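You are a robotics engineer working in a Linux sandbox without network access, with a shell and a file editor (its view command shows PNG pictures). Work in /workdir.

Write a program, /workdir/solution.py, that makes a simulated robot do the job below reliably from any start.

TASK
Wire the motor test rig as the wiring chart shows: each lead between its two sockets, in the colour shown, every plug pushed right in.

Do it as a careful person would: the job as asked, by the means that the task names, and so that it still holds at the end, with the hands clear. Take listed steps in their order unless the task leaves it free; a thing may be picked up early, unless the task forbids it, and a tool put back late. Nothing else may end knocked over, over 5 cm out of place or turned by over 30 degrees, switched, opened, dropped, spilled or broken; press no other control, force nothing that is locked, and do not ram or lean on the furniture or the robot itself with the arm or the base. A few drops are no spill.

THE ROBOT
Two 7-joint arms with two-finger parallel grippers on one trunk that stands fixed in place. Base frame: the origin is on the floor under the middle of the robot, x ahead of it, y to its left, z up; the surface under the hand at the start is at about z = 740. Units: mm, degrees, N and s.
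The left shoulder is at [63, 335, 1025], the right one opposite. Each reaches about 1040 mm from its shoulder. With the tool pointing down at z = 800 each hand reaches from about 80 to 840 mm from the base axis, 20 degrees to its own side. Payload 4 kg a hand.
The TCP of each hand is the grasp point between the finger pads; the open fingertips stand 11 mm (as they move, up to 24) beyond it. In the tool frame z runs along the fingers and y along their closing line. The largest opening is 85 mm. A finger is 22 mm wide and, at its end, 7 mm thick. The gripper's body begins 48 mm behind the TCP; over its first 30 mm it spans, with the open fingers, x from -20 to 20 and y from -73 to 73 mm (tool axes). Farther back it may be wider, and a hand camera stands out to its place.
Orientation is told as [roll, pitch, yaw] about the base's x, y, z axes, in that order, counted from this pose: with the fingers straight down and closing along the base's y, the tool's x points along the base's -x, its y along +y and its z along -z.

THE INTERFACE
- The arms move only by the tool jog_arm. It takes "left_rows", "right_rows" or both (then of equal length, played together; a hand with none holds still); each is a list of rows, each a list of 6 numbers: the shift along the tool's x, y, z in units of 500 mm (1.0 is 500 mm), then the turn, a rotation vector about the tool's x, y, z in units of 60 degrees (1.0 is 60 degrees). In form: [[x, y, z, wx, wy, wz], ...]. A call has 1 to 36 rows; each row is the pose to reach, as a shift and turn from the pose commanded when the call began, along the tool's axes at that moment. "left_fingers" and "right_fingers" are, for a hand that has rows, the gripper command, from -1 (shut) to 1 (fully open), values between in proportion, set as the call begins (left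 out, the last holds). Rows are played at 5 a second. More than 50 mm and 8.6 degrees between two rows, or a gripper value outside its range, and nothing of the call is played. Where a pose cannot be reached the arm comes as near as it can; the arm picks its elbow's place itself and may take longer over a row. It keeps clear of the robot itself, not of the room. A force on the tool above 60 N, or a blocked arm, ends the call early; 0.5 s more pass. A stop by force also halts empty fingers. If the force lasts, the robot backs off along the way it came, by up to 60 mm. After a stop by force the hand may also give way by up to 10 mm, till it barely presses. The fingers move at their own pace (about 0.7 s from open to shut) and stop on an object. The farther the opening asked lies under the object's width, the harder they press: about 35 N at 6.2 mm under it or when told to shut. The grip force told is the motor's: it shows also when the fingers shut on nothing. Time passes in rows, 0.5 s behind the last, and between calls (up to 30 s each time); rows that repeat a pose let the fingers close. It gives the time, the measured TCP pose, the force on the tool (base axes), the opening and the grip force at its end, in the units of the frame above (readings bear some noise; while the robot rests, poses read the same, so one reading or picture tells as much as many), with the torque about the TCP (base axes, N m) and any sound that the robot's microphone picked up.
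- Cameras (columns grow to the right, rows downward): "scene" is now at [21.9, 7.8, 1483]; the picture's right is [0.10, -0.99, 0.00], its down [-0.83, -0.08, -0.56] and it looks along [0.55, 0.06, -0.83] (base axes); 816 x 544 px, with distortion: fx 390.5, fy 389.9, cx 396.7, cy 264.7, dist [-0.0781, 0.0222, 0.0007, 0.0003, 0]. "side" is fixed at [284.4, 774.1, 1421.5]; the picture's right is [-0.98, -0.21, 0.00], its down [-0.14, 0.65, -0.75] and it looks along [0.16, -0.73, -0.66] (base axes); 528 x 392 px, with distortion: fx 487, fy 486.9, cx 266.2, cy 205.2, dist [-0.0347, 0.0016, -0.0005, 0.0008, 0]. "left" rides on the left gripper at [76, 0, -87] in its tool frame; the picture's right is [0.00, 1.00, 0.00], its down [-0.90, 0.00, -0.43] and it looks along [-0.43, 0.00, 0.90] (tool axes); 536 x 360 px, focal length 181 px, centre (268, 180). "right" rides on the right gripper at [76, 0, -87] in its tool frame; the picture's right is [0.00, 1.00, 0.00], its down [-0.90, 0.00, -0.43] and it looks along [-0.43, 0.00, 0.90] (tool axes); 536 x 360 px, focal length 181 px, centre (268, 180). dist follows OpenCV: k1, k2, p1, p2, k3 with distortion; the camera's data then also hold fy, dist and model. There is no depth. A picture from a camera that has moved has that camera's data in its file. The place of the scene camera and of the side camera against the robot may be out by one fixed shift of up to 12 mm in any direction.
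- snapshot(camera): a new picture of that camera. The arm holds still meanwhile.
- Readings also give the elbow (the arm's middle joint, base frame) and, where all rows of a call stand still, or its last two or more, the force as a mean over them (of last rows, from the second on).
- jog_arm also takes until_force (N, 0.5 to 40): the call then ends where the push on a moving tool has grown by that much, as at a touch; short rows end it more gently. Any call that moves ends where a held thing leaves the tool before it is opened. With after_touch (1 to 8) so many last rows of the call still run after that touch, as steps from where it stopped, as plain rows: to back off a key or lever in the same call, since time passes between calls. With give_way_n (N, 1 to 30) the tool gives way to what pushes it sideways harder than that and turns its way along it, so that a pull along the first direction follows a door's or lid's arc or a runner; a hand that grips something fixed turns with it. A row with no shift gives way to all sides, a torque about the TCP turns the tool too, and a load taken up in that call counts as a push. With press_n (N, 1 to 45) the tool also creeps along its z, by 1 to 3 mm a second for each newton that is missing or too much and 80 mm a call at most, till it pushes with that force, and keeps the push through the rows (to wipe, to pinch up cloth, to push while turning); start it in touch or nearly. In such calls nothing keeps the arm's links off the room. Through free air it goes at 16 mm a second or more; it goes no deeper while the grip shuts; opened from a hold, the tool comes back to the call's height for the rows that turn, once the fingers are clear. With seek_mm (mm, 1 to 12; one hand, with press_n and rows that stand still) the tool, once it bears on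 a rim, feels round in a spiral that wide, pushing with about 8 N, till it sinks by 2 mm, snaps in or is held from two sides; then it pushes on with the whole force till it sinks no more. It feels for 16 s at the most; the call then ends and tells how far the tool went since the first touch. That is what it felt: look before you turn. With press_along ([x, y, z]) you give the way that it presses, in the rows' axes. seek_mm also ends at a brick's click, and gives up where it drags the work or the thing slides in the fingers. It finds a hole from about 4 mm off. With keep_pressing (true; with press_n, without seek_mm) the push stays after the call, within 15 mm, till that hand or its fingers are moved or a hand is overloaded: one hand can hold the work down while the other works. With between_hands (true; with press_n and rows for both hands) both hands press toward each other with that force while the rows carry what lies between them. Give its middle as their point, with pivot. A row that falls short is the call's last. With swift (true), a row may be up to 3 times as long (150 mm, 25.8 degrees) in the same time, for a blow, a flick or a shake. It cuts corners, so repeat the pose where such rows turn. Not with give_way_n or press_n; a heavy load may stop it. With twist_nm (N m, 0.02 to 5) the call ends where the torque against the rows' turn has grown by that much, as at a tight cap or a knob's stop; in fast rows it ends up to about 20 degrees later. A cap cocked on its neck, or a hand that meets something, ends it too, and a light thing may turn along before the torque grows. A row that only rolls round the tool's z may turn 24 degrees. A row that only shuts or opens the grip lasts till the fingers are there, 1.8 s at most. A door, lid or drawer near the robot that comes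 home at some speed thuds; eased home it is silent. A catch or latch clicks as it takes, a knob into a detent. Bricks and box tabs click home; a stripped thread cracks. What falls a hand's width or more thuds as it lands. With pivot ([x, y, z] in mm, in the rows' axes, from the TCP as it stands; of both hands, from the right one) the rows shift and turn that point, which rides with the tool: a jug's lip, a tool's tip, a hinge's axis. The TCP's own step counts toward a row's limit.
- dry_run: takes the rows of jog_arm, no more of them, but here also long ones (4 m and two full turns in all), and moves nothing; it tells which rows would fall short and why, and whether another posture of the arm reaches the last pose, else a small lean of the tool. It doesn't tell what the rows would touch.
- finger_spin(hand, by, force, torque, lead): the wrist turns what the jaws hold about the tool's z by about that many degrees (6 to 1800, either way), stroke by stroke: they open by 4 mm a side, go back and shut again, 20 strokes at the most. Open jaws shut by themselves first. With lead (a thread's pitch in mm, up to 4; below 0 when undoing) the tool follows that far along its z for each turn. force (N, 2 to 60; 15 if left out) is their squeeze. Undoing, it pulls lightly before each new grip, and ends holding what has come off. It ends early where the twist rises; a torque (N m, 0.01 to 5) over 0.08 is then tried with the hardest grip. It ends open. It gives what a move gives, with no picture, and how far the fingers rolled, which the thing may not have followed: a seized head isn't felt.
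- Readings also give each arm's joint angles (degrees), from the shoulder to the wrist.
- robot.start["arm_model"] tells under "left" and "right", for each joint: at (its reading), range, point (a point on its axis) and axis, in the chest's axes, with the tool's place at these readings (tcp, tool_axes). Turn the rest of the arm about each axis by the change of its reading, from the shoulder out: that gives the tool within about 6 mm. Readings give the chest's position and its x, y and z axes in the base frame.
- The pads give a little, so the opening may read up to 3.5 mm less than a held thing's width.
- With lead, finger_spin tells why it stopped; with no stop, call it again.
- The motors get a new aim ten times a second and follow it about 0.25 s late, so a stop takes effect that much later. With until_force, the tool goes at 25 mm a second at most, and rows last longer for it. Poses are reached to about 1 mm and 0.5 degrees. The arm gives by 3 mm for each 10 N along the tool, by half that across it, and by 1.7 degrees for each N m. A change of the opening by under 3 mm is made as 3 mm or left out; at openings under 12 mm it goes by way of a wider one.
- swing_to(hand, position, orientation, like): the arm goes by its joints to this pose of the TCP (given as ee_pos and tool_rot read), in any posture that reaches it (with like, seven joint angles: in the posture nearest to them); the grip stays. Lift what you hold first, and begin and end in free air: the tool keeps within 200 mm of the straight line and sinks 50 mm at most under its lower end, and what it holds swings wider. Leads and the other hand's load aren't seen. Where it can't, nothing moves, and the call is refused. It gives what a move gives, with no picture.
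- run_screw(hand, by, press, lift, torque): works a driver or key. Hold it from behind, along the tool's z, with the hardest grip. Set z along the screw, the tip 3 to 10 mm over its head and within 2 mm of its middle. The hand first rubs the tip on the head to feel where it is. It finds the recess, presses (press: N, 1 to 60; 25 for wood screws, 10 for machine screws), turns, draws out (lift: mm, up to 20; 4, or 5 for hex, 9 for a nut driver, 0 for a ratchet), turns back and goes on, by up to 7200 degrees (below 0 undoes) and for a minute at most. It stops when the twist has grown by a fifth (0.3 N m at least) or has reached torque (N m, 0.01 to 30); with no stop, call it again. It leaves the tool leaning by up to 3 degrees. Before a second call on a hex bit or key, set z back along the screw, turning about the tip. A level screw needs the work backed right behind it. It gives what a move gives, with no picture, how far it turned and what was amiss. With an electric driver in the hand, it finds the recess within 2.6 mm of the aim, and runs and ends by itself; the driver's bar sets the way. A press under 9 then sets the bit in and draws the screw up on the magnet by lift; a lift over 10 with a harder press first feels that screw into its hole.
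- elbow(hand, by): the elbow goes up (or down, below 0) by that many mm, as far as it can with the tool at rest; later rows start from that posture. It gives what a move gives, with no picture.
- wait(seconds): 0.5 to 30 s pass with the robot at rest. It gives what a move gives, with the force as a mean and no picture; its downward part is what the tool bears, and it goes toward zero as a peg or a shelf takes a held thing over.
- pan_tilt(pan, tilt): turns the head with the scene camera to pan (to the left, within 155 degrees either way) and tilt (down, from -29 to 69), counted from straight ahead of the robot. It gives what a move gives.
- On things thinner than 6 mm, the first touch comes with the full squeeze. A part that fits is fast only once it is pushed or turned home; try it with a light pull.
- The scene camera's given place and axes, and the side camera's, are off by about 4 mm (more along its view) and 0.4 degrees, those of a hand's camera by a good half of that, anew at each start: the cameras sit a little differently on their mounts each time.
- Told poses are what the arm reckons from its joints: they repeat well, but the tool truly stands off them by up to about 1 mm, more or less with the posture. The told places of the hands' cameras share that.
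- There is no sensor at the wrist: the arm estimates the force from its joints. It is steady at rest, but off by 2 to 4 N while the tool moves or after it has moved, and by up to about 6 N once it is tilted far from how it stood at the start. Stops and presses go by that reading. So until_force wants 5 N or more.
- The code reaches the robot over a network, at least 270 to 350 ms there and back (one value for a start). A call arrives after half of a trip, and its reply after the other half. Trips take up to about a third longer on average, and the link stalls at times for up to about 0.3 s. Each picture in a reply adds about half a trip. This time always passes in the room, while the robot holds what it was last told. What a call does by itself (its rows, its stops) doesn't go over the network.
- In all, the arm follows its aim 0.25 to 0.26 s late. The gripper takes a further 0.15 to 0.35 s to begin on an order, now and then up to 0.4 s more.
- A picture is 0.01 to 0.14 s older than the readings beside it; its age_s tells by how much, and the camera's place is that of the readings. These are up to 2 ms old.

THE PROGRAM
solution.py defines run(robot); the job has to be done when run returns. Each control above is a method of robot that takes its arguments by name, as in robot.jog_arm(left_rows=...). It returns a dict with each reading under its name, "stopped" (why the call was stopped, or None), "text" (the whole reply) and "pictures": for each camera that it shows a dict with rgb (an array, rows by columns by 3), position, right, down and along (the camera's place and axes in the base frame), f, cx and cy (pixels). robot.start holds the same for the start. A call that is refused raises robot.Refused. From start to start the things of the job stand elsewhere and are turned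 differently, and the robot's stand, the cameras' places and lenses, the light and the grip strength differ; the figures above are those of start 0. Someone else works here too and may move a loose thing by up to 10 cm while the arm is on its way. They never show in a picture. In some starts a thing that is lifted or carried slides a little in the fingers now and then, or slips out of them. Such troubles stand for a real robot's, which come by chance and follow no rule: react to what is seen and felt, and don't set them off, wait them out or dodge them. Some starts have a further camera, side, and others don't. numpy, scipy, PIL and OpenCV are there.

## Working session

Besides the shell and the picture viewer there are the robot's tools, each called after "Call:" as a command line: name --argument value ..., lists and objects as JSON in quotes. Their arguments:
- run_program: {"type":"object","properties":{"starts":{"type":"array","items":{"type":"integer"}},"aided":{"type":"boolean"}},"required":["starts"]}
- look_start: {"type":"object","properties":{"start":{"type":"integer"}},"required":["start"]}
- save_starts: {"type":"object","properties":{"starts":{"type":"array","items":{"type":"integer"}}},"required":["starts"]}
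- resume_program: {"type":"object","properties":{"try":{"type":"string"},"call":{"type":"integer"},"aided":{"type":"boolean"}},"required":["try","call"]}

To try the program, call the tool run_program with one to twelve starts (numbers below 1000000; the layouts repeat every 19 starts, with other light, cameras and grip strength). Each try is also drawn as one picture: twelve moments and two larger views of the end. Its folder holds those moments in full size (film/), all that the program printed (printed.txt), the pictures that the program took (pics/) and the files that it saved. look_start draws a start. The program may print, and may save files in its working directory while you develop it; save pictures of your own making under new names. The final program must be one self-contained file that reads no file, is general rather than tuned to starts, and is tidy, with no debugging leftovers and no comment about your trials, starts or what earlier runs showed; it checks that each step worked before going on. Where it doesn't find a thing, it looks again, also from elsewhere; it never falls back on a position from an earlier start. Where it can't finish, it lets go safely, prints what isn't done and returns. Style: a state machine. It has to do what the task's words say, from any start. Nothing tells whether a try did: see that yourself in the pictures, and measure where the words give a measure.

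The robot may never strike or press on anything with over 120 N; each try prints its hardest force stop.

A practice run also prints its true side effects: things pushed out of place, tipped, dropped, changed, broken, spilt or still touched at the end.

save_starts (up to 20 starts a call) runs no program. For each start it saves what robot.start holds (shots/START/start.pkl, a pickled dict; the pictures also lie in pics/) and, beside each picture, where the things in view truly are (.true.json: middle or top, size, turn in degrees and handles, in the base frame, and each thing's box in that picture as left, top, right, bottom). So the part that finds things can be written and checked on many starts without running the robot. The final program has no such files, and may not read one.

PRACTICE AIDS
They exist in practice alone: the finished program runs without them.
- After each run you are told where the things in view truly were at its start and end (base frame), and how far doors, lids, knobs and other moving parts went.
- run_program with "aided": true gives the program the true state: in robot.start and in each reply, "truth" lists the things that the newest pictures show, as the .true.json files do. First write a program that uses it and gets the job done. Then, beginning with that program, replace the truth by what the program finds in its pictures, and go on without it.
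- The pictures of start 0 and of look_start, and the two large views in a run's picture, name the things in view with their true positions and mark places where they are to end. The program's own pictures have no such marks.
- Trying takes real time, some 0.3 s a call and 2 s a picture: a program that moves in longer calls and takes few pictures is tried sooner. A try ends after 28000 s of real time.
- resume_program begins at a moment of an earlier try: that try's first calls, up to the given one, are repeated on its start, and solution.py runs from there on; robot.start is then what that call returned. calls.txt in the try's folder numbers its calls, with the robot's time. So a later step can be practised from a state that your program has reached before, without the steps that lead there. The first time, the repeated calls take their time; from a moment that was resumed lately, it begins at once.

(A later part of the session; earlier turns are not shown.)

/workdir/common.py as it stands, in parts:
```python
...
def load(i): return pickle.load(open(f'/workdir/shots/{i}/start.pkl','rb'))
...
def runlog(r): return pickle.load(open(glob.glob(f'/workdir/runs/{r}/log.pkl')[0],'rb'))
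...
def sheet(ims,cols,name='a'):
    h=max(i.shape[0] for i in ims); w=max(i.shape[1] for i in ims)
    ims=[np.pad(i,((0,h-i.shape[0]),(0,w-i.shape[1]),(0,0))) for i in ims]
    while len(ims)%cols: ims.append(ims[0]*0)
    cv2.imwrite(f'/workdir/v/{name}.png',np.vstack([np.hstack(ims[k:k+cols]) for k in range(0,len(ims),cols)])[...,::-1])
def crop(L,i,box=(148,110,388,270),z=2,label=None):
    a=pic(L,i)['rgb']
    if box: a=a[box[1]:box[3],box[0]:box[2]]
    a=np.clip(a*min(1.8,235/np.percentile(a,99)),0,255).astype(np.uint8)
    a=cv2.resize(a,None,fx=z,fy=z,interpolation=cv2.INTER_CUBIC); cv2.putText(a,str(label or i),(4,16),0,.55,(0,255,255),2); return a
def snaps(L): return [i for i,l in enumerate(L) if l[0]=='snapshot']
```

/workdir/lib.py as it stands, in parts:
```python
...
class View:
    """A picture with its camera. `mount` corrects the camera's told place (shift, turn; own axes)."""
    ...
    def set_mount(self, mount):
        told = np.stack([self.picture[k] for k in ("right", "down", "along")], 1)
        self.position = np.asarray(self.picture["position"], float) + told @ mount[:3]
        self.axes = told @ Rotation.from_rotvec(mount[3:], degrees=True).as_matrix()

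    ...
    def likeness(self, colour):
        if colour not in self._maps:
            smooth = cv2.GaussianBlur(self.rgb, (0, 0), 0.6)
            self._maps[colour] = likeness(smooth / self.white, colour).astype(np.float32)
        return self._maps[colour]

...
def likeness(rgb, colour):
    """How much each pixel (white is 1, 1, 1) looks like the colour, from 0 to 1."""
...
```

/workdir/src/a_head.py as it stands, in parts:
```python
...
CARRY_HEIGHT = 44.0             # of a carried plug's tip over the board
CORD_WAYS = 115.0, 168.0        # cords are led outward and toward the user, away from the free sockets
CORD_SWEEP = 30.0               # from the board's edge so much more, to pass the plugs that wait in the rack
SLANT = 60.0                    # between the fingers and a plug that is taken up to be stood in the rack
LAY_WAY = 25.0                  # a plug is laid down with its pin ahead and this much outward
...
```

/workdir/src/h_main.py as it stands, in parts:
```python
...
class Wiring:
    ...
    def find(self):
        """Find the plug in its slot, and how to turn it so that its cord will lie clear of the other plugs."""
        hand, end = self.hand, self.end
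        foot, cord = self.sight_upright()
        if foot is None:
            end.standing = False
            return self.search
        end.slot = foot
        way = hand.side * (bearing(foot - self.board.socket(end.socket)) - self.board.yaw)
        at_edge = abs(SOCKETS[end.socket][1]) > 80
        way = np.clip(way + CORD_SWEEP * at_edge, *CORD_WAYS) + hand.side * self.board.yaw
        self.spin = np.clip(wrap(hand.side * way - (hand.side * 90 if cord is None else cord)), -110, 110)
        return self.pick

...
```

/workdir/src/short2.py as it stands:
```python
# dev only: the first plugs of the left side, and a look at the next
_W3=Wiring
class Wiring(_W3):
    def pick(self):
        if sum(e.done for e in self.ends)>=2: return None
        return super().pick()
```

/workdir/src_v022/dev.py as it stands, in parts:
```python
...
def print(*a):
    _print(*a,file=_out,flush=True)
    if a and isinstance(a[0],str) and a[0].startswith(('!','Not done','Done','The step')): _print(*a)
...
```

Call:
run_program --starts '[0,23,213,118,7,8,10,13,16,1]' --aided true

```text
start 0: the program ran to its end; ended at 118 s after 52 calls; force stops 0; side effects: none; picture: runs/024_start0/film.png
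truly, at the start (base frame, mm): yellow lead middle [396.0, 383.0, 748.0]; yellow plug middle [376.0, 280.0, 766.0], turned 90.0 degrees; yellow plug middle [416.0, 280.0, 766.0], turned 90.0 degrees; blue lead middle [476.0, 382.0, 748.0]; blue plug middle [456.0, 280.0, 766.0], turned 90.0 degrees; blue plug middle [496.0, 280.0, 766.0], turned 90.0 degrees; black lead middle [556.0, 383.0, 748.0]; black plug middle [536.0, 280.0, 766.0], turned 90.0 degrees; black plug middle [576.0, 280.0, 766.0], turned 90.0 degrees; red lead middle [636.0, 383.0, 748.0]; red plug middle [616.0, 280.0, 766.0], turned 90.0 degrees; red plug middle [656.0, 280.0, 766.0], turned 90.0 degrees; yellow lead middle [396.0, -173.0, 748.0]; yellow plug middle [376.0, -70.0, 766.0], turned -90.0 degrees; yellow plug middle [416.0, -70.0, 766.0], turned -90.0 degrees; blue lead middle [476.0, -173.0, 748.0]
truly, at the end (base frame, mm): yellow lead middle [416.0, 265.0, 763.0]; yellow plug middle [476.0, 216.0, 782.0], turned 161.0 degrees; yellow plug middle [527.0, 213.0, 783.0], turned 163.0 degrees; blue lead middle [476.0, 382.0, 748.0]; blue plug middle [456.0, 280.0, 766.0], turned 90.0 degrees; blue plug middle [496.0, 280.0, 766.0], turned 90.0 degrees; black lead middle [556.0, 383.0, 748.0]; black plug middle [536.0, 280.0, 766.0], turned 90.0 degrees; black plug middle [576.0, 280.0, 766.0], turned 90.0 degrees; red lead middle [636.0, 383.0, 748.0]; red plug middle [616.0, 280.0, 766.0], turned 90.0 degrees; red plug middle [656.0, 280.0, 766.0], turned 90.0 degrees; yellow lead middle [396.0, -173.0, 748.0]; yellow plug middle [376.0, -70.0, 766.0], turned -90.0 degrees; yellow plug middle [416.0, -70.0, 766.0], turned -90.0 degrees; blue lead middle [476.0, -173.0, 748.0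]
! top MOTOR 1 + True 0.4
Not done: no plug is home in BATTERY -, BATTERY +, IN, OUT, SIG, GND, V+, PWM, A-, B+, B-, MOTOR 1 -, MOTOR 2 +, MOTOR 2 -

start 23: the program ran to its end; ended at 98 s after 46 calls; force stops 0; side effects: none; picture: runs/024_start23/film.png
truly, at the start (base frame, mm): yellow lead middle [496.0, 283.0, 748.0]; yellow plug middle [476.0, 180.0, 766.0], turned 90.0 degrees; yellow plug middle [516.0, 180.0, 766.0], turned 90.0 degrees; blue lead middle [576.0, 283.0, 748.0]; blue plug middle [556.0, 180.0, 766.0], turned 90.0 degrees; blue plug middle [596.0, 180.0, 766.0], turned 90.0 degrees; black lead middle [656.0, 283.0, 748.0]; black plug middle [636.0, 180.0, 766.0], turned 90.0 degrees; black plug middle [676.0, 180.0, 766.0], turned 90.0 degrees; red lead middle [736.0, 283.0, 748.0]; red plug middle [716.0, 180.0, 766.0], turned 90.0 degrees; red plug middle [756.0, 180.0, 766.0], turned 90.0 degrees; yellow lead middle [496.0, -272.0, 748.0]; yellow plug middle [476.0, -170.0, 766.0], turned -90.0 degrees; yellow plug middle [516.0, -170.0, 766.0], turned -90.0 degrees; blue lead middle [576.0, -273.0, 748.0]
truly, at the end (base frame, mm): yellow lead middle [509.0, 165.0, 762.0]; yellow plug middle [563.0, 111.0, 782.0], turned 165.0 degrees; yellow plug middle [615.0, 107.0, 783.0], turned 165.0 degrees; blue lead middle [576.0, 283.0, 748.0]; blue plug middle [556.0, 180.0, 766.0], turned 90.0 degrees; blue plug middle [596.0, 180.0, 766.0], turned 90.0 degrees; black lead middle [656.0, 283.0, 748.0]; black plug middle [636.0, 180.0, 766.0], turned 90.0 degrees; black plug middle [676.0, 180.0, 766.0], turned 90.0 degrees; red lead middle [736.0, 283.0, 748.0]; red plug middle [716.0, 180.0, 766.0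], turned 90.0 degrees; red plug middle [756.0, 180.0, 766.0], turned 90.0 degrees; yellow lead middle [496.0, -272.0, 748.0]; yellow plug middle [476.0, -170.0, 766.0], turned -90.0 degrees; yellow plug middle [516.0, -170.0, 766.0], turned -90.0 degrees; blue lead middle [576.0, -273.0, 748.0]
Not done: no plug is home in BATTERY -, BATTERY +, IN, OUT, SIG, GND, V+, PWM, A-, B+, B-, MOTOR 1 -, MOTOR 2 +, MOTOR 2 -

start 213: the program ran to its end; ended at 92 s after 46 calls; force stops 0; side effects: none; picture: runs/024_start213/film.png
truly, at the start (base frame, mm): yellow lead middle [496.0, 283.0, 748.0]; yellow plug middle [476.0, 180.0, 766.0], turned 90.0 degrees; yellow plug middle [516.0, 180.0, 766.0], turned 90.0 degrees; blue lead middle [576.0, 282.0, 748.0]; blue plug middle [556.0, 180.0, 766.0], turned 90.0 degrees; blue plug middle [596.0, 180.0, 766.0], turned 90.0 degrees; black lead middle [656.0, 283.0, 748.0]; black plug middle [636.0, 180.0, 766.0], turned 90.0 degrees; black plug middle [676.0, 180.0, 766.0], turned 90.0 degrees; red lead middle [736.0, 283.0, 748.0]; red plug middle [716.0, 180.0, 766.0], turned 90.0 degrees; red plug middle [756.0, 180.0, 766.0], turned 90.0 degrees; yellow lead middle [496.0, -273.0, 748.0]; yellow plug middle [476.0, -170.0, 766.0], turned -90.0 degrees; yellow plug middle [516.0, -170.0, 766.0], turned -90.0 degrees; blue lead middle [576.0, -273.0, 748.0]
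truly, at the end (base frame, mm): yellow lead middle [509.0, 164.0, 762.0]; yellow plug middle [563.0, 110.0, 782.0], turned 164.0 degrees; yellow plug middle [615.0, 107.0, 782.0], turned 165.0 degrees; blue lead middle [576.0, 282.0, 748.0]; blue plug middle [556.0, 180.0, 766.0], turned 90.0 degrees; blue plug middle [596.0, 180.0, 766.0], turned 90.0 degrees; black lead middle [656.0, 283.0, 748.0]; black plug middle [636.0, 180.0, 766.0], turned 90.0 degrees; black plug middle [676.0, 180.0, 766.0], turned 90.0 degrees; red lead middle [736.0, 283.0, 748.0]; red plug middle [716.0, 180.0, 766.0], turned 90.0 degrees; red plug middle [756.0, 180.0, 766.0], turned 90.0 degrees; yellow lead middle [496.0, -273.0, 748.0]; yellow plug middle [476.0, -170.0, 766.0], turned -90.0 degrees; yellow plug middle [516.0, -170.0, 766.0], turned -90.0 degrees; blue lead middle [576.0, -273.0, 748.0]
Not done: no plug is home in BATTERY -, BATTERY +, IN, OUT, SIG, GND, V+, PWM, A-, B+, B-, MOTOR 1 -, MOTOR 2 +, MOTOR 2 -

start 118: the program ran to its end; ended at 95 s after 46 calls; force stops 0; side effects: none; picture: runs/024_start118/film.png
truly, at the start (base frame, mm): yellow lead middle [496.0, 283.0, 748.0]; yellow plug middle [476.0, 180.0, 766.0], turned 90.0 degrees; yellow plug middle [516.0, 180.0, 766.0], turned 90.0 degrees; blue lead middle [576.0, 283.0, 748.0]; blue plug middle [556.0, 180.0, 766.0], turned 90.0 degrees; blue plug middle [596.0, 180.0, 766.0], turned 90.0 degrees; black lead middle [656.0, 283.0, 748.0]; black plug middle [636.0, 180.0, 766.0], turned 90.0 degrees; black plug middle [676.0, 180.0, 766.0], turned 90.0 degrees; red lead middle [736.0, 283.0, 748.0]; red plug middle [716.0, 180.0, 766.0], turned 90.0 degrees;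 red plug middle [756.0, 180.0, 766.0], turned 90.0 degrees; yellow lead middle [496.0, -272.0, 748.0]; yellow plug middle [476.0, -170.0, 766.0], turned -90.0 degrees; yellow plug middle [516.0, -170.0, 766.0], turned -90.0 degrees; blue lead middle [576.0, -273.0, 748.0]
truly, at the end (base frame, mm): yellow lead middle [509.0, 165.0, 762.0]; yellow plug middle [563.0, 111.0, 782.0], turned 164.0 degrees; yellow plug middle [614.0, 107.0, 783.0], turned 165.0 degrees; blue lead middle [576.0, 283.0, 748.0]; blue plug middle [556.0, 180.0, 766.0], turned 90.0 degrees; blue plug middle [596.0, 180.0, 766.0], turned 90.0 degrees; black lead middle [656.0, 283.0, 748.0]; black plug middle [636.0, 180.0, 766.0], turned 90.0 degrees; black plug middle [676.0, 180.0, 766.0], turned 90.0 degrees; red lead middle [736.0, 283.0, 748.0]; red plug middle [716.0, 180.0, 766.0], turned 90.0 degrees; red plug middle [756.0, 180.0, 766.0], turned 90.0 degrees; yellow lead middle [496.0, -272.0, 748.0]; yellow plug middle [476.0, -170.0, 766.0], turned -90.0 degrees; yellow plug middle [516.0, -170.0, 766.0], turned -90.0 degrees; blue lead middle [576.0, -273.0, 748.0]
Not done: no plug is home in BATTERY -, BATTERY +, IN, OUT, SIG, GND, V+, PWM, A-, B+, B-, MOTOR 1 -, MOTOR 2 +, MOTOR 2 -

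start 7: the program ran to its end; ended at 97 s after 46 calls; force stops 0; side effects: none; picture: runs/024_start7/film.png
truly, at the start (base frame, mm): yellow lead middle [496.0, 333.0, 748.0]; yellow plug middle [476.0, 230.0, 766.0], turned 90.0 degrees; yellow plug middle [516.0, 230.0, 766.0], turned 90.0 degrees; blue lead middle [576.0, 333.0, 748.0]; blue plug middle [556.0, 230.0, 766.0], turned 90.0 degrees; blue plug middle [596.0, 230.0, 766.0], turned 90.0 degrees; black lead middle [656.0, 333.0, 748.0]; black plug middle [636.0, 230.0, 766.0], turned 90.0 degrees; black plug middle [676.0, 230.0, 766.0], turned 90.0 degrees; red lead middle [736.0, 333.0, 748.0]; red plug middle [716.0, 230.0, 766.0], turned 90.0 degrees; red plug middle [756.0, 230.0, 766.0], turned 90.0 degrees; yellow lead middle [496.0, -222.0, 748.0]; yellow plug middle [476.0, -120.0, 766.0], turned -90.0 degrees; yellow plug middle [516.0, -120.0, 766.0], turned -90.0 degrees; blue lead middle [576.0, -223.0, 748.0]
truly, at the end (base frame, mm): yellow lead middle [497.0, 227.0, 762.0]; yellow plug middle [548.0, 169.0, 783.0], turned 163.0 degrees; yellow plug middle [600.0, 164.0, 783.0], turned 159.0 degrees; blue lead middle [576.0, 333.0, 748.0]; blue plug middle [556.0, 230.0, 766.0], turned 90.0 degrees; blue plug middle [596.0, 230.0, 766.0], turned 90.0 degrees; black lead middle [656.0, 333.0, 748.0]; black plug middle [636.0, 230.0, 766.0], turned 90.0 degrees; black plug middle [676.0, 230.0, 766.0], turned 90.0 degrees; red lead middle [736.0, 333.0, 748.0]; red plug middle [716.0, 230.0, 766.0], turned 90.0 degrees; red plug middle [756.0, 230.0, 766.0], turned 90.0 degrees; yellow lead middle [496.0, -222.0, 748.0]; yellow plug middle [476.0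, -120.0, 766.0], turned -90.0 degrees; yellow plug middle [516.0, -120.0, 766.0], turned -90.0 degrees; blue lead middle [576.0, -223.0, 748.0]
Not done: no plug is home in BATTERY -, BATTERY +, IN, OUT, SIG, GND, V+, PWM, A-, B+, B-, MOTOR 1 -, MOTOR 2 +, MOTOR 2 -

start 8: the program ran to its end; ended at 99 s after 46 calls; force stops 0; side effects: none; picture: runs/024_start8/film.png
truly, at the start (base frame, mm): yellow lead middle [396.0, 383.0, 748.0]; yellow plug middle [376.0, 280.0, 766.0], turned 90.0 degrees; yellow plug middle [416.0, 280.0, 766.0], turned 90.0 degrees; blue lead middle [476.0, 383.0, 748.0]; blue plug middle [456.0, 280.0, 766.0], turned 90.0 degrees; blue plug middle [496.0, 280.0, 766.0], turned 90.0 degrees; black lead middle [556.0, 383.0, 748.0]; black plug middle [536.0, 280.0, 766.0], turned 90.0 degrees; black plug middle [576.0, 280.0, 766.0], turned 90.0 degrees; red lead middle [636.0, 383.0, 748.0]; red plug middle [616.0, 280.0, 766.0], turned 90.0 degrees; red plug middle [656.0, 280.0, 766.0], turned 90.0 degrees; yellow lead middle [396.0, -172.0, 748.0]; yellow plug middle [376.0, -70.0, 766.0], turned -90.0 degrees; yellow plug middle [416.0, -70.0, 766.0], turned -90.0 degrees; blue lead middle [476.0, -173.0, 748.0]
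truly, at the end (base frame, mm): yellow lead middle [395.0, 278.0, 762.0]; yellow plug middle [450.0, 224.0, 783.0], turned 166.0 degrees; yellow plug middle [502.0, 223.0, 782.0], turned 167.0 degrees; blue lead middle [476.0, 383.0, 748.0]; blue plug middle [456.0, 280.0, 766.0], turned 90.0 degrees; blue plug middle [496.0, 280.0, 766.0], turned 90.0 degrees; black lead middle [556.0, 383.0, 748.0]; black plug middle [536.0, 280.0, 766.0], turned 90.0 degrees; black plug middle [576.0, 280.0, 766.0], turned 90.0 degrees; red lead middle [636.0, 383.0, 748.0]; red plug middle [616.0, 280.0, 766.0], turned 90.0 degrees; red plug middle [656.0, 280.0, 766.0], turned 90.0 degrees; yellow lead middle [396.0, -172.0, 748.0]; yellow plug middle [376.0, -70.0, 766.0], turned -90.0 degrees; yellow plug middle [416.0, -70.0, 766.0], turned -90.0 degrees; blue lead middle [476.0, -173.0, 748.0]
Not done: no plug is home in BATTERY -, BATTERY +, IN, OUT, SIG, GND, V+, PWM, A-, B+, B-, MOTOR 1 -, MOTOR 2 +, MOTOR 2 -

start 10: the program ran to its end; ended at 93 s after 46 calls; force stops 0; side effects: none; picture: runs/024_start10/film.png
truly, at the start (base frame, mm): yellow lead middle [496.0, 283.0, 748.0]; yellow plug middle [476.0, 180.0, 766.0], turned 90.0 degrees; yellow plug middle [516.0, 180.0, 766.0], turned 90.0 degrees; blue lead middle [576.0, 283.0, 748.0]; blue plug middle [556.0, 180.0, 766.0], turned 90.0 degrees; blue plug middle [596.0, 180.0, 766.0], turned 90.0 degrees; black lead middle [656.0, 283.0, 748.0]; black plug middle [636.0, 180.0, 766.0], turned 90.0 degrees; black plug middle [676.0, 180.0, 766.0], turned 90.0 degrees; red lead middle [736.0, 283.0, 748.0]; red plug middle [716.0, 180.0, 766.0], turned 90.0 degrees; red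 plug middle [756.0, 180.0, 766.0], turned 90.0 degrees; yellow lead middle [496.0, -272.0, 748.0]; yellow plug middle [476.0, -170.0, 766.0], turned -90.0 degrees; yellow plug middle [516.0, -170.0, 766.0], turned -90.0 degrees; blue lead middle [576.0, -273.0, 748.0]
truly, at the end (base frame, mm): yellow lead middle [519.0, 152.0, 764.0]; yellow plug middle [578.0, 103.0, 783.0], turned 164.0 degrees; yellow plug middle [630.0, 100.0, 782.0], turned 164.0 degrees; blue lead middle [576.0, 283.0, 748.0]; blue plug middle [556.0, 180.0, 766.0], turned 90.0 degrees; blue plug middle [596.0, 180.0, 766.0], turned 90.0 degrees; black lead middle [656.0, 283.0, 748.0]; black plug middle [636.0, 180.0, 766.0], turned 90.0 degrees; black plug middle [676.0, 180.0, 766.0], turned 90.0 degrees; red lead middle [736.0, 283.0, 748.0]; red plug middle [716.0, 180.0, 766.0], turned 90.0 degrees; red plug middle [756.0, 180.0, 766.0], turned 90.0 degrees; yellow lead middle [496.0, -272.0, 748.0]; yellow plug middle [476.0, -170.0, 766.0], turned -90.0 degrees; yellow plug middle [516.0, -170.0, 766.0], turned -90.0 degrees; blue lead middle [576.0, -273.0, 748.0]
Not done: no plug is home in BATTERY -, BATTERY +, IN, OUT, SIG, GND, V+, PWM, A-, B+, B-, MOTOR 1 -, MOTOR 2 +, MOTOR 2 -

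start 13: the program ran to its end; ended at 99 s after 46 calls; force stops 0; side effects: none; picture: runs/024_start13/film.png
truly, at the start (base frame, mm): yellow lead middle [446.0, 183.0, 748.0]; yellow plug middle [426.0, 80.0, 766.0], turned 90.0 degrees; yellow plug middle [466.0, 80.0, 766.0], turned 90.0 degrees; blue lead middle [526.0, 183.0, 748.0]; blue plug middle [506.0, 80.0, 766.0], turned 90.0 degrees; blue plug middle [546.0, 80.0, 766.0], turned 90.0 degrees; black lead middle [606.0, 183.0, 748.0]; black plug middle [586.0, 80.0, 766.0], turned 90.0 degrees; black plug middle [626.0, 80.0, 766.0], turned 90.0 degrees; red lead middle [686.0, 183.0, 748.0]; red plug middle [666.0, 80.0, 766.0], turned 90.0 degrees; red plug middle [706.0, 80.0, 766.0], turned 90.0 degrees; yellow lead middle [446.0, -372.0, 748.0]; yellow plug middle [426.0, -270.0, 766.0], turned -90.0 degrees; yellow plug middle [466.0, -270.0, 766.0], turned -90.0 degrees; blue lead middle [526.0, -373.0, 748.0]
truly, at the end (base frame, mm): yellow lead middle [442.0, 55.0, 763.0]; yellow plug middle [496.0, -1.0, 783.0], turned 161.0 degrees; yellow plug middle [548.0, -2.0, 783.0], turned 166.0 degrees; blue lead middle [526.0, 183.0, 748.0]; blue plug middle [506.0, 80.0, 766.0], turned 90.0 degrees; blue plug middle [546.0, 80.0, 766.0], turned 90.0 degrees; black lead middle [606.0, 183.0, 748.0]; black plug middle [586.0, 80.0, 766.0], turned 90.0 degrees; black plug middle [626.0, 80.0, 766.0], turned 90.0 degrees; red lead middle [686.0, 183.0, 748.0]; red plug middle [666.0, 80.0, 766.0], turned 90.0 degrees; red plug middle [706.0, 80.0, 766.0], turned 90.0 degrees; yellow lead middle [446.0, -372.0, 748.0]; yellow plug middle [426.0, -270.0, 766.0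], turned -90.0 degrees; yellow plug middle [466.0, -270.0, 766.0], turned -90.0 degrees; blue lead middle [526.0, -373.0, 748.0]
Not done: no plug is home in BATTERY -, BATTERY +, IN, OUT, SIG, GND, V+, PWM, A-, B+, B-, MOTOR 1 -, MOTOR 2 +, MOTOR 2 -

start 16: the program ran to its end; ended at 94 s after 46 calls; force stops 0; side effects: none; picture: runs/024_start16/film.png
truly, at the start (base frame, mm): yellow lead middle [396.0, 333.0, 748.0]; yellow plug middle [376.0, 230.0, 766.0], turned 90.0 degrees; yellow plug middle [416.0, 230.0, 766.0], turned 90.0 degrees; blue lead middle [476.0, 332.0, 748.0]; blue plug middle [456.0, 230.0, 766.0], turned 90.0 degrees; blue plug middle [496.0, 230.0, 766.0], turned 90.0 degrees; black lead middle [556.0, 333.0, 748.0]; black plug middle [536.0, 230.0, 766.0], turned 90.0 degrees; black plug middle [576.0, 230.0, 766.0], turned 90.0 degrees; red lead middle [636.0, 333.0, 748.0]; red plug middle [616.0, 230.0, 766.0], turned 90.0 degrees; red plug middle [656.0, 230.0, 766.0], turned 90.0 degrees; yellow lead middle [396.0, -223.0, 748.0]; yellow plug middle [376.0, -120.0, 766.0], turned -90.0 degrees; yellow plug middle [416.0, -120.0, 766.0], turned -90.0 degrees; blue lead middle [476.0, -223.0, 748.0]
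truly, at the end (base frame, mm): yellow lead middle [410.0, 220.0, 763.0]; yellow plug middle [466.0, 169.0, 782.0], turned 162.0 degrees; yellow plug middle [518.0, 163.0, 783.0], turned 163.0 degrees; blue lead middle [476.0, 332.0, 748.0]; blue plug middle [456.0, 230.0, 766.0], turned 90.0 degrees; blue plug middle [496.0, 230.0, 766.0], turned 90.0 degrees; black lead middle [556.0, 333.0, 748.0]; black plug middle [536.0, 230.0, 766.0], turned 90.0 degrees; black plug middle [576.0, 230.0, 766.0], turned 90.0 degrees; red lead middle [636.0, 333.0, 748.0]; red plug middle [616.0, 230.0, 766.0], turned 90.0 degrees; red plug middle [656.0, 230.0, 766.0], turned 90.0 degrees; yellow lead middle [396.0, -223.0, 748.0]; yellow plug middle [376.0, -120.0, 766.0], turned -90.0 degrees; yellow plug middle [416.0, -120.0, 766.0], turned -90.0 degrees; blue lead middle [476.0, -223.0, 748.0]
Not done: no plug is home in BATTERY -, BATTERY +, IN, OUT, SIG, GND, V+, PWM, A-, B+, B-, MOTOR 1 -, MOTOR 2 +, MOTOR 2 -

start 1: the program ran to its end; ended at 98 s after 46 calls; force stops 0; side effects: none; picture: runs/024_start1/film.png
truly, at the start (base frame, mm): yellow lead middle [546.0, 183.0, 748.0]; yellow plug middle [526.0, 80.0, 766.0], turned 90.0 degrees; yellow plug middle [566.0, 80.0, 766.0], turned 90.0 degrees; blue lead middle [626.0, 183.0, 748.0]; blue plug middle [606.0, 80.0, 766.0], turned 90.0 degrees; blue plug middle [646.0, 80.0, 766.0], turned 90.0 degrees; black lead middle [706.0, 183.0, 748.0]; black plug middle [686.0, 80.0, 766.0], turned 90.0 degrees; black plug middle [726.0, 80.0, 766.0], turned 90.0 degrees; red lead middle [786.0, 183.0, 748.0]; red plug middle [766.0, 80.0, 766.0], turned 90.0 degrees; red plug middle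 [806.0, 80.0, 766.0], turned 90.0 degrees; yellow lead middle [546.0, -372.0, 748.0]; yellow plug middle [526.0, -270.0, 766.0], turned -90.0 degrees; yellow plug middle [566.0, -270.0, 766.0], turned -90.0 degrees; blue lead middle [626.0, -373.0, 748.0]
truly, at the end (base frame, mm): yellow lead middle [533.0, 68.0, 762.0]; yellow plug middle [584.0, 7.0, 783.0], turned 157.0 degrees; yellow plug middle [636.0, 7.0, 783.0], turned 161.0 degrees; blue lead middle [626.0, 183.0, 748.0]; blue plug middle [606.0, 80.0, 766.0], turned 90.0 degrees; blue plug middle [646.0, 80.0, 766.0], turned 90.0 degrees; black lead middle [706.0, 183.0, 748.0]; black plug middle [686.0, 80.0, 766.0], turned 90.0 degrees; black plug middle [726.0, 80.0, 766.0], turned 90.0 degrees; red lead middle [786.0, 183.0, 748.0]; red plug middle [766.0, 80.0, 766.0], turned 90.0 degrees; red plug middle [806.0, 80.0, 766.0], turned 90.0 degrees; yellow lead middle [546.0, -372.0, 748.0]; yellow plug middle [526.0, -270.0, 766.0], turned -90.0 degrees; yellow plug middle [566.0, -270.0, 766.0], turned -90.0 degrees; blue lead middle [626.0, -373.0, 748.0]
Not done: no plug is home in BATTERY -, BATTERY +, IN, OUT, SIG, GND, V+, PWM, A-, B+, B-, MOTOR 1 -, MOTOR 2 +, MOTOR 2 -
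```

```bash
cd /workdir && python - <<'E'
from common import *
import glob
ims=[]
for r in sorted(glob.glob('runs/024*')):
    L=runlog(r[5:]); ims.append(crop(L,snaps(L)[-1],(158,40,398,230),1.0,r[14:]))
sheet(ims,5)
E
```

```text
(no output)
```

View /workdir/v/a.png

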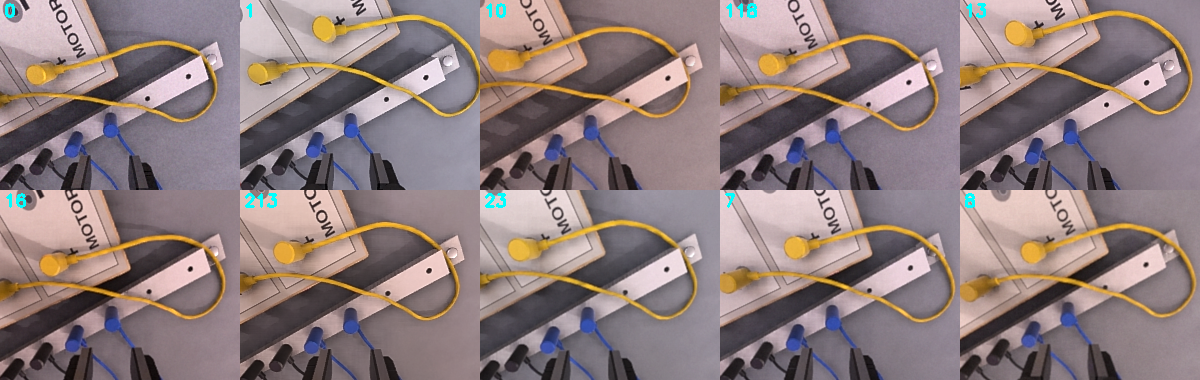

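```bash
cd /workdir && cat > t9.py <<'E'
import glob,json,cv2,numpy as np,sys
from common import sheet
from lib import *
ims=[]
order={'left':['yellow','blue','black','red'],'right':['yellow','blue','green','red']}
runs=sorted(sum((glob.glob(f'runs/{p}*') for p in sys.argv[1:]),[]))
for r in runs:
  for hand in order:
    fs=[f for f in sorted(glob.glob(r+f'/pics/*_{hand}.png')) if '/000_' not in f][5:]
    J=[json.load(open(f[:-4]+'.json')) for f in fs]; P=[j['position'] for j in J]
    k=[i for i in range(len(fs)-2) if P[i+1][2]-P[i+2][2]>25 and np.hypot(P[i+1][0]-P[i+2][0],P[i+1][1]-P[i+2][1])<15]
    if len(k)!=8: continue
    for nth,i in enumerate(k):
        rgb=cv2.imread(fs[i])[...,::-1].astype(np.float32); white=np.percentile(rgb.reshape(-1,3),97,axis=0)
        v=View(dict(J[i],rgb=rgb),white=white); col=order[hand][nth//2]
        m=cv2.morphologyEx(v.likeness(col),cv2.MORPH_OPEN,np.ones((7,7)))[140:190,250:286]
        if m.max()<0.3: continue
        y,x=ndimage.center_of_mass(m); y+=140; x+=250
        if nth<2: continue
        f=np.max([v.likeness(c) for c in order[hand][:nth//2] if c!='black'],0)>0.5
        if col=='red' and hand=='left':
            g=cv2.GaussianBlur(v.grey,(0,0),.6); f|=(cv2.morphologyEx(g,cv2.MORPH_CLOSE,np.ones((7,7)))-g>0.35*cv2.morphologyEx(g,cv2.MORPH_CLOSE,np.ones((7,7))))&(v.likeness('black')>.5)&(np.arange(360)[:,None]<185)&(v.likeness('red')<.1)
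        f=cv2.morphologyEx(f.astype(np.uint8),cv2.MORPH_OPEN,np.ones((2,2)))>0
        d=ndimage.distance_transform_edt(~f)[int(y),int(x)]
        im=rgb[105:225,193:343]
        im=np.clip(im*min(1.8,235/np.percentile(im,99)),0,255).astype(np.uint8); im=cv2.resize(im,None,fx=4/3,fy=4/3,interpolation=cv2.INTER_CUBIC)
        n=int(r.split('start')[1]); cv2.putText(im,f'{n%19}/{n} {hand[0]}{nth} {d:.0f}',(4,16),0,.5,(255,0,255),2)
        if not(hand=='left' and nth in(2,3) and r[5:8]<'024'): ims.append((d,hand[0]+str(nth),im))
ims.sort(key=lambda x:x[0])
for key in sorted({i[1] for i in ims}): print(key,[round(i[0]) for i in ims if i[1]==key][:10])
sheet([i[2] for i in ims[:18]],6)
E
python t9.py 019 020 022
```

```text
l4 [32, 52, 54, 59, 66, 66, 80, 84, 86, 88]
l5 [78, 85, 97, 117, 119, 119, 120, 120, 121, 125]
l6 [20, 38, 43, 43, 44, 44, 44, 44, 45, 45]
l7 [14, 14, 14, 14, 14, 14, 14, 15, 15, 17]
r2 [7, 8, 8, 8, 8, 9, 9, 9, 10, 11]
r3 [28, 34, 37, 38, 38, 43, 44, 44, 44, 45]
r4 [45, 56, 60, 61, 74, 74, 76, 77, 78, 83]
r5 [86, 93, 105, 106, 109, 112, 119, 123, 126, 131]
r6 [30, 35, 37, 41, 43, 44, 55, 57, 59, 59]
r7 [62, 74, 78, 80, 87, 90, 90, 102, 103, 103]
```

View /workdir/v/a.png

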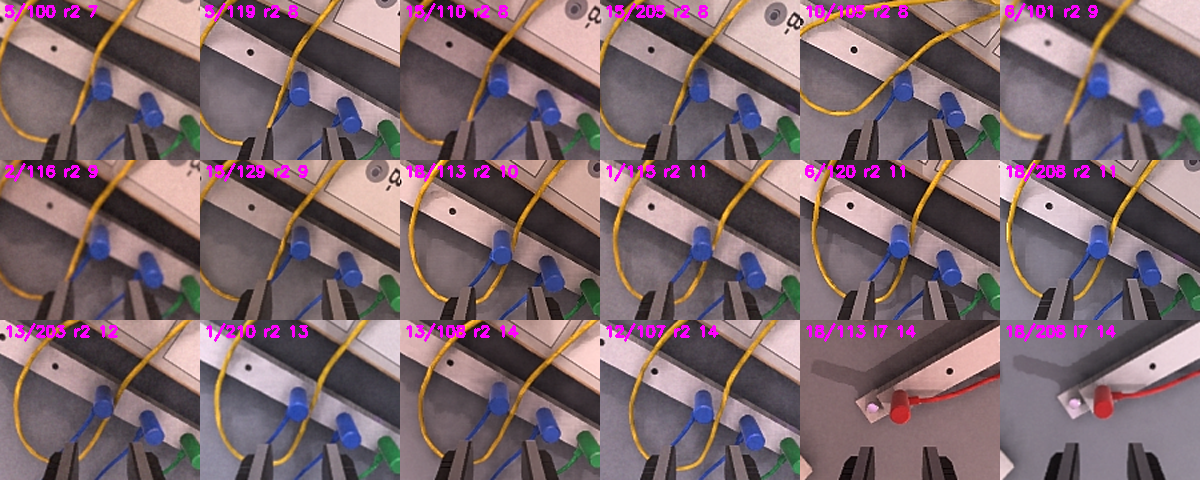

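```bash
cd /workdir && python - <<'E'
p='src/h_main.py'
s=open(p).read()
old="""        way = np.clip(way + CORD_SWEEP * at_edge, *CORD_WAYS) + hand.side * self.board.yaw
"""
new="""        way = np.clip(way + CORD_SWEEP, *CORD_WAYS[at_edge]) + hand.side * self.board.yaw
"""
assert old in s
s=s.replace(old,new)
open(p,'w').write(s)
p='src/a_head.py'
s=open(p).read()
old="""CORD_WAYS = 115.0, 168.0        # cords are led outward and toward the user, away from the free sockets
CORD_SWEEP = 30.0               # from the board's edge so much more, to pass the plugs that wait in the rack
"""
new="""CORD_SWEEP = 30.0               # cords are led so much more toward the user than to their slot, past the waiting plugs
CORD_WAYS = (115, 133), (115, 168)      # but within these bearings, from an inner socket and from one at the edge
"""
assert old in s
open(p,'w').write(s.replace(old,new))
E
./mk.sh short.py short2.py dev.py
```

```text
(no output)
```

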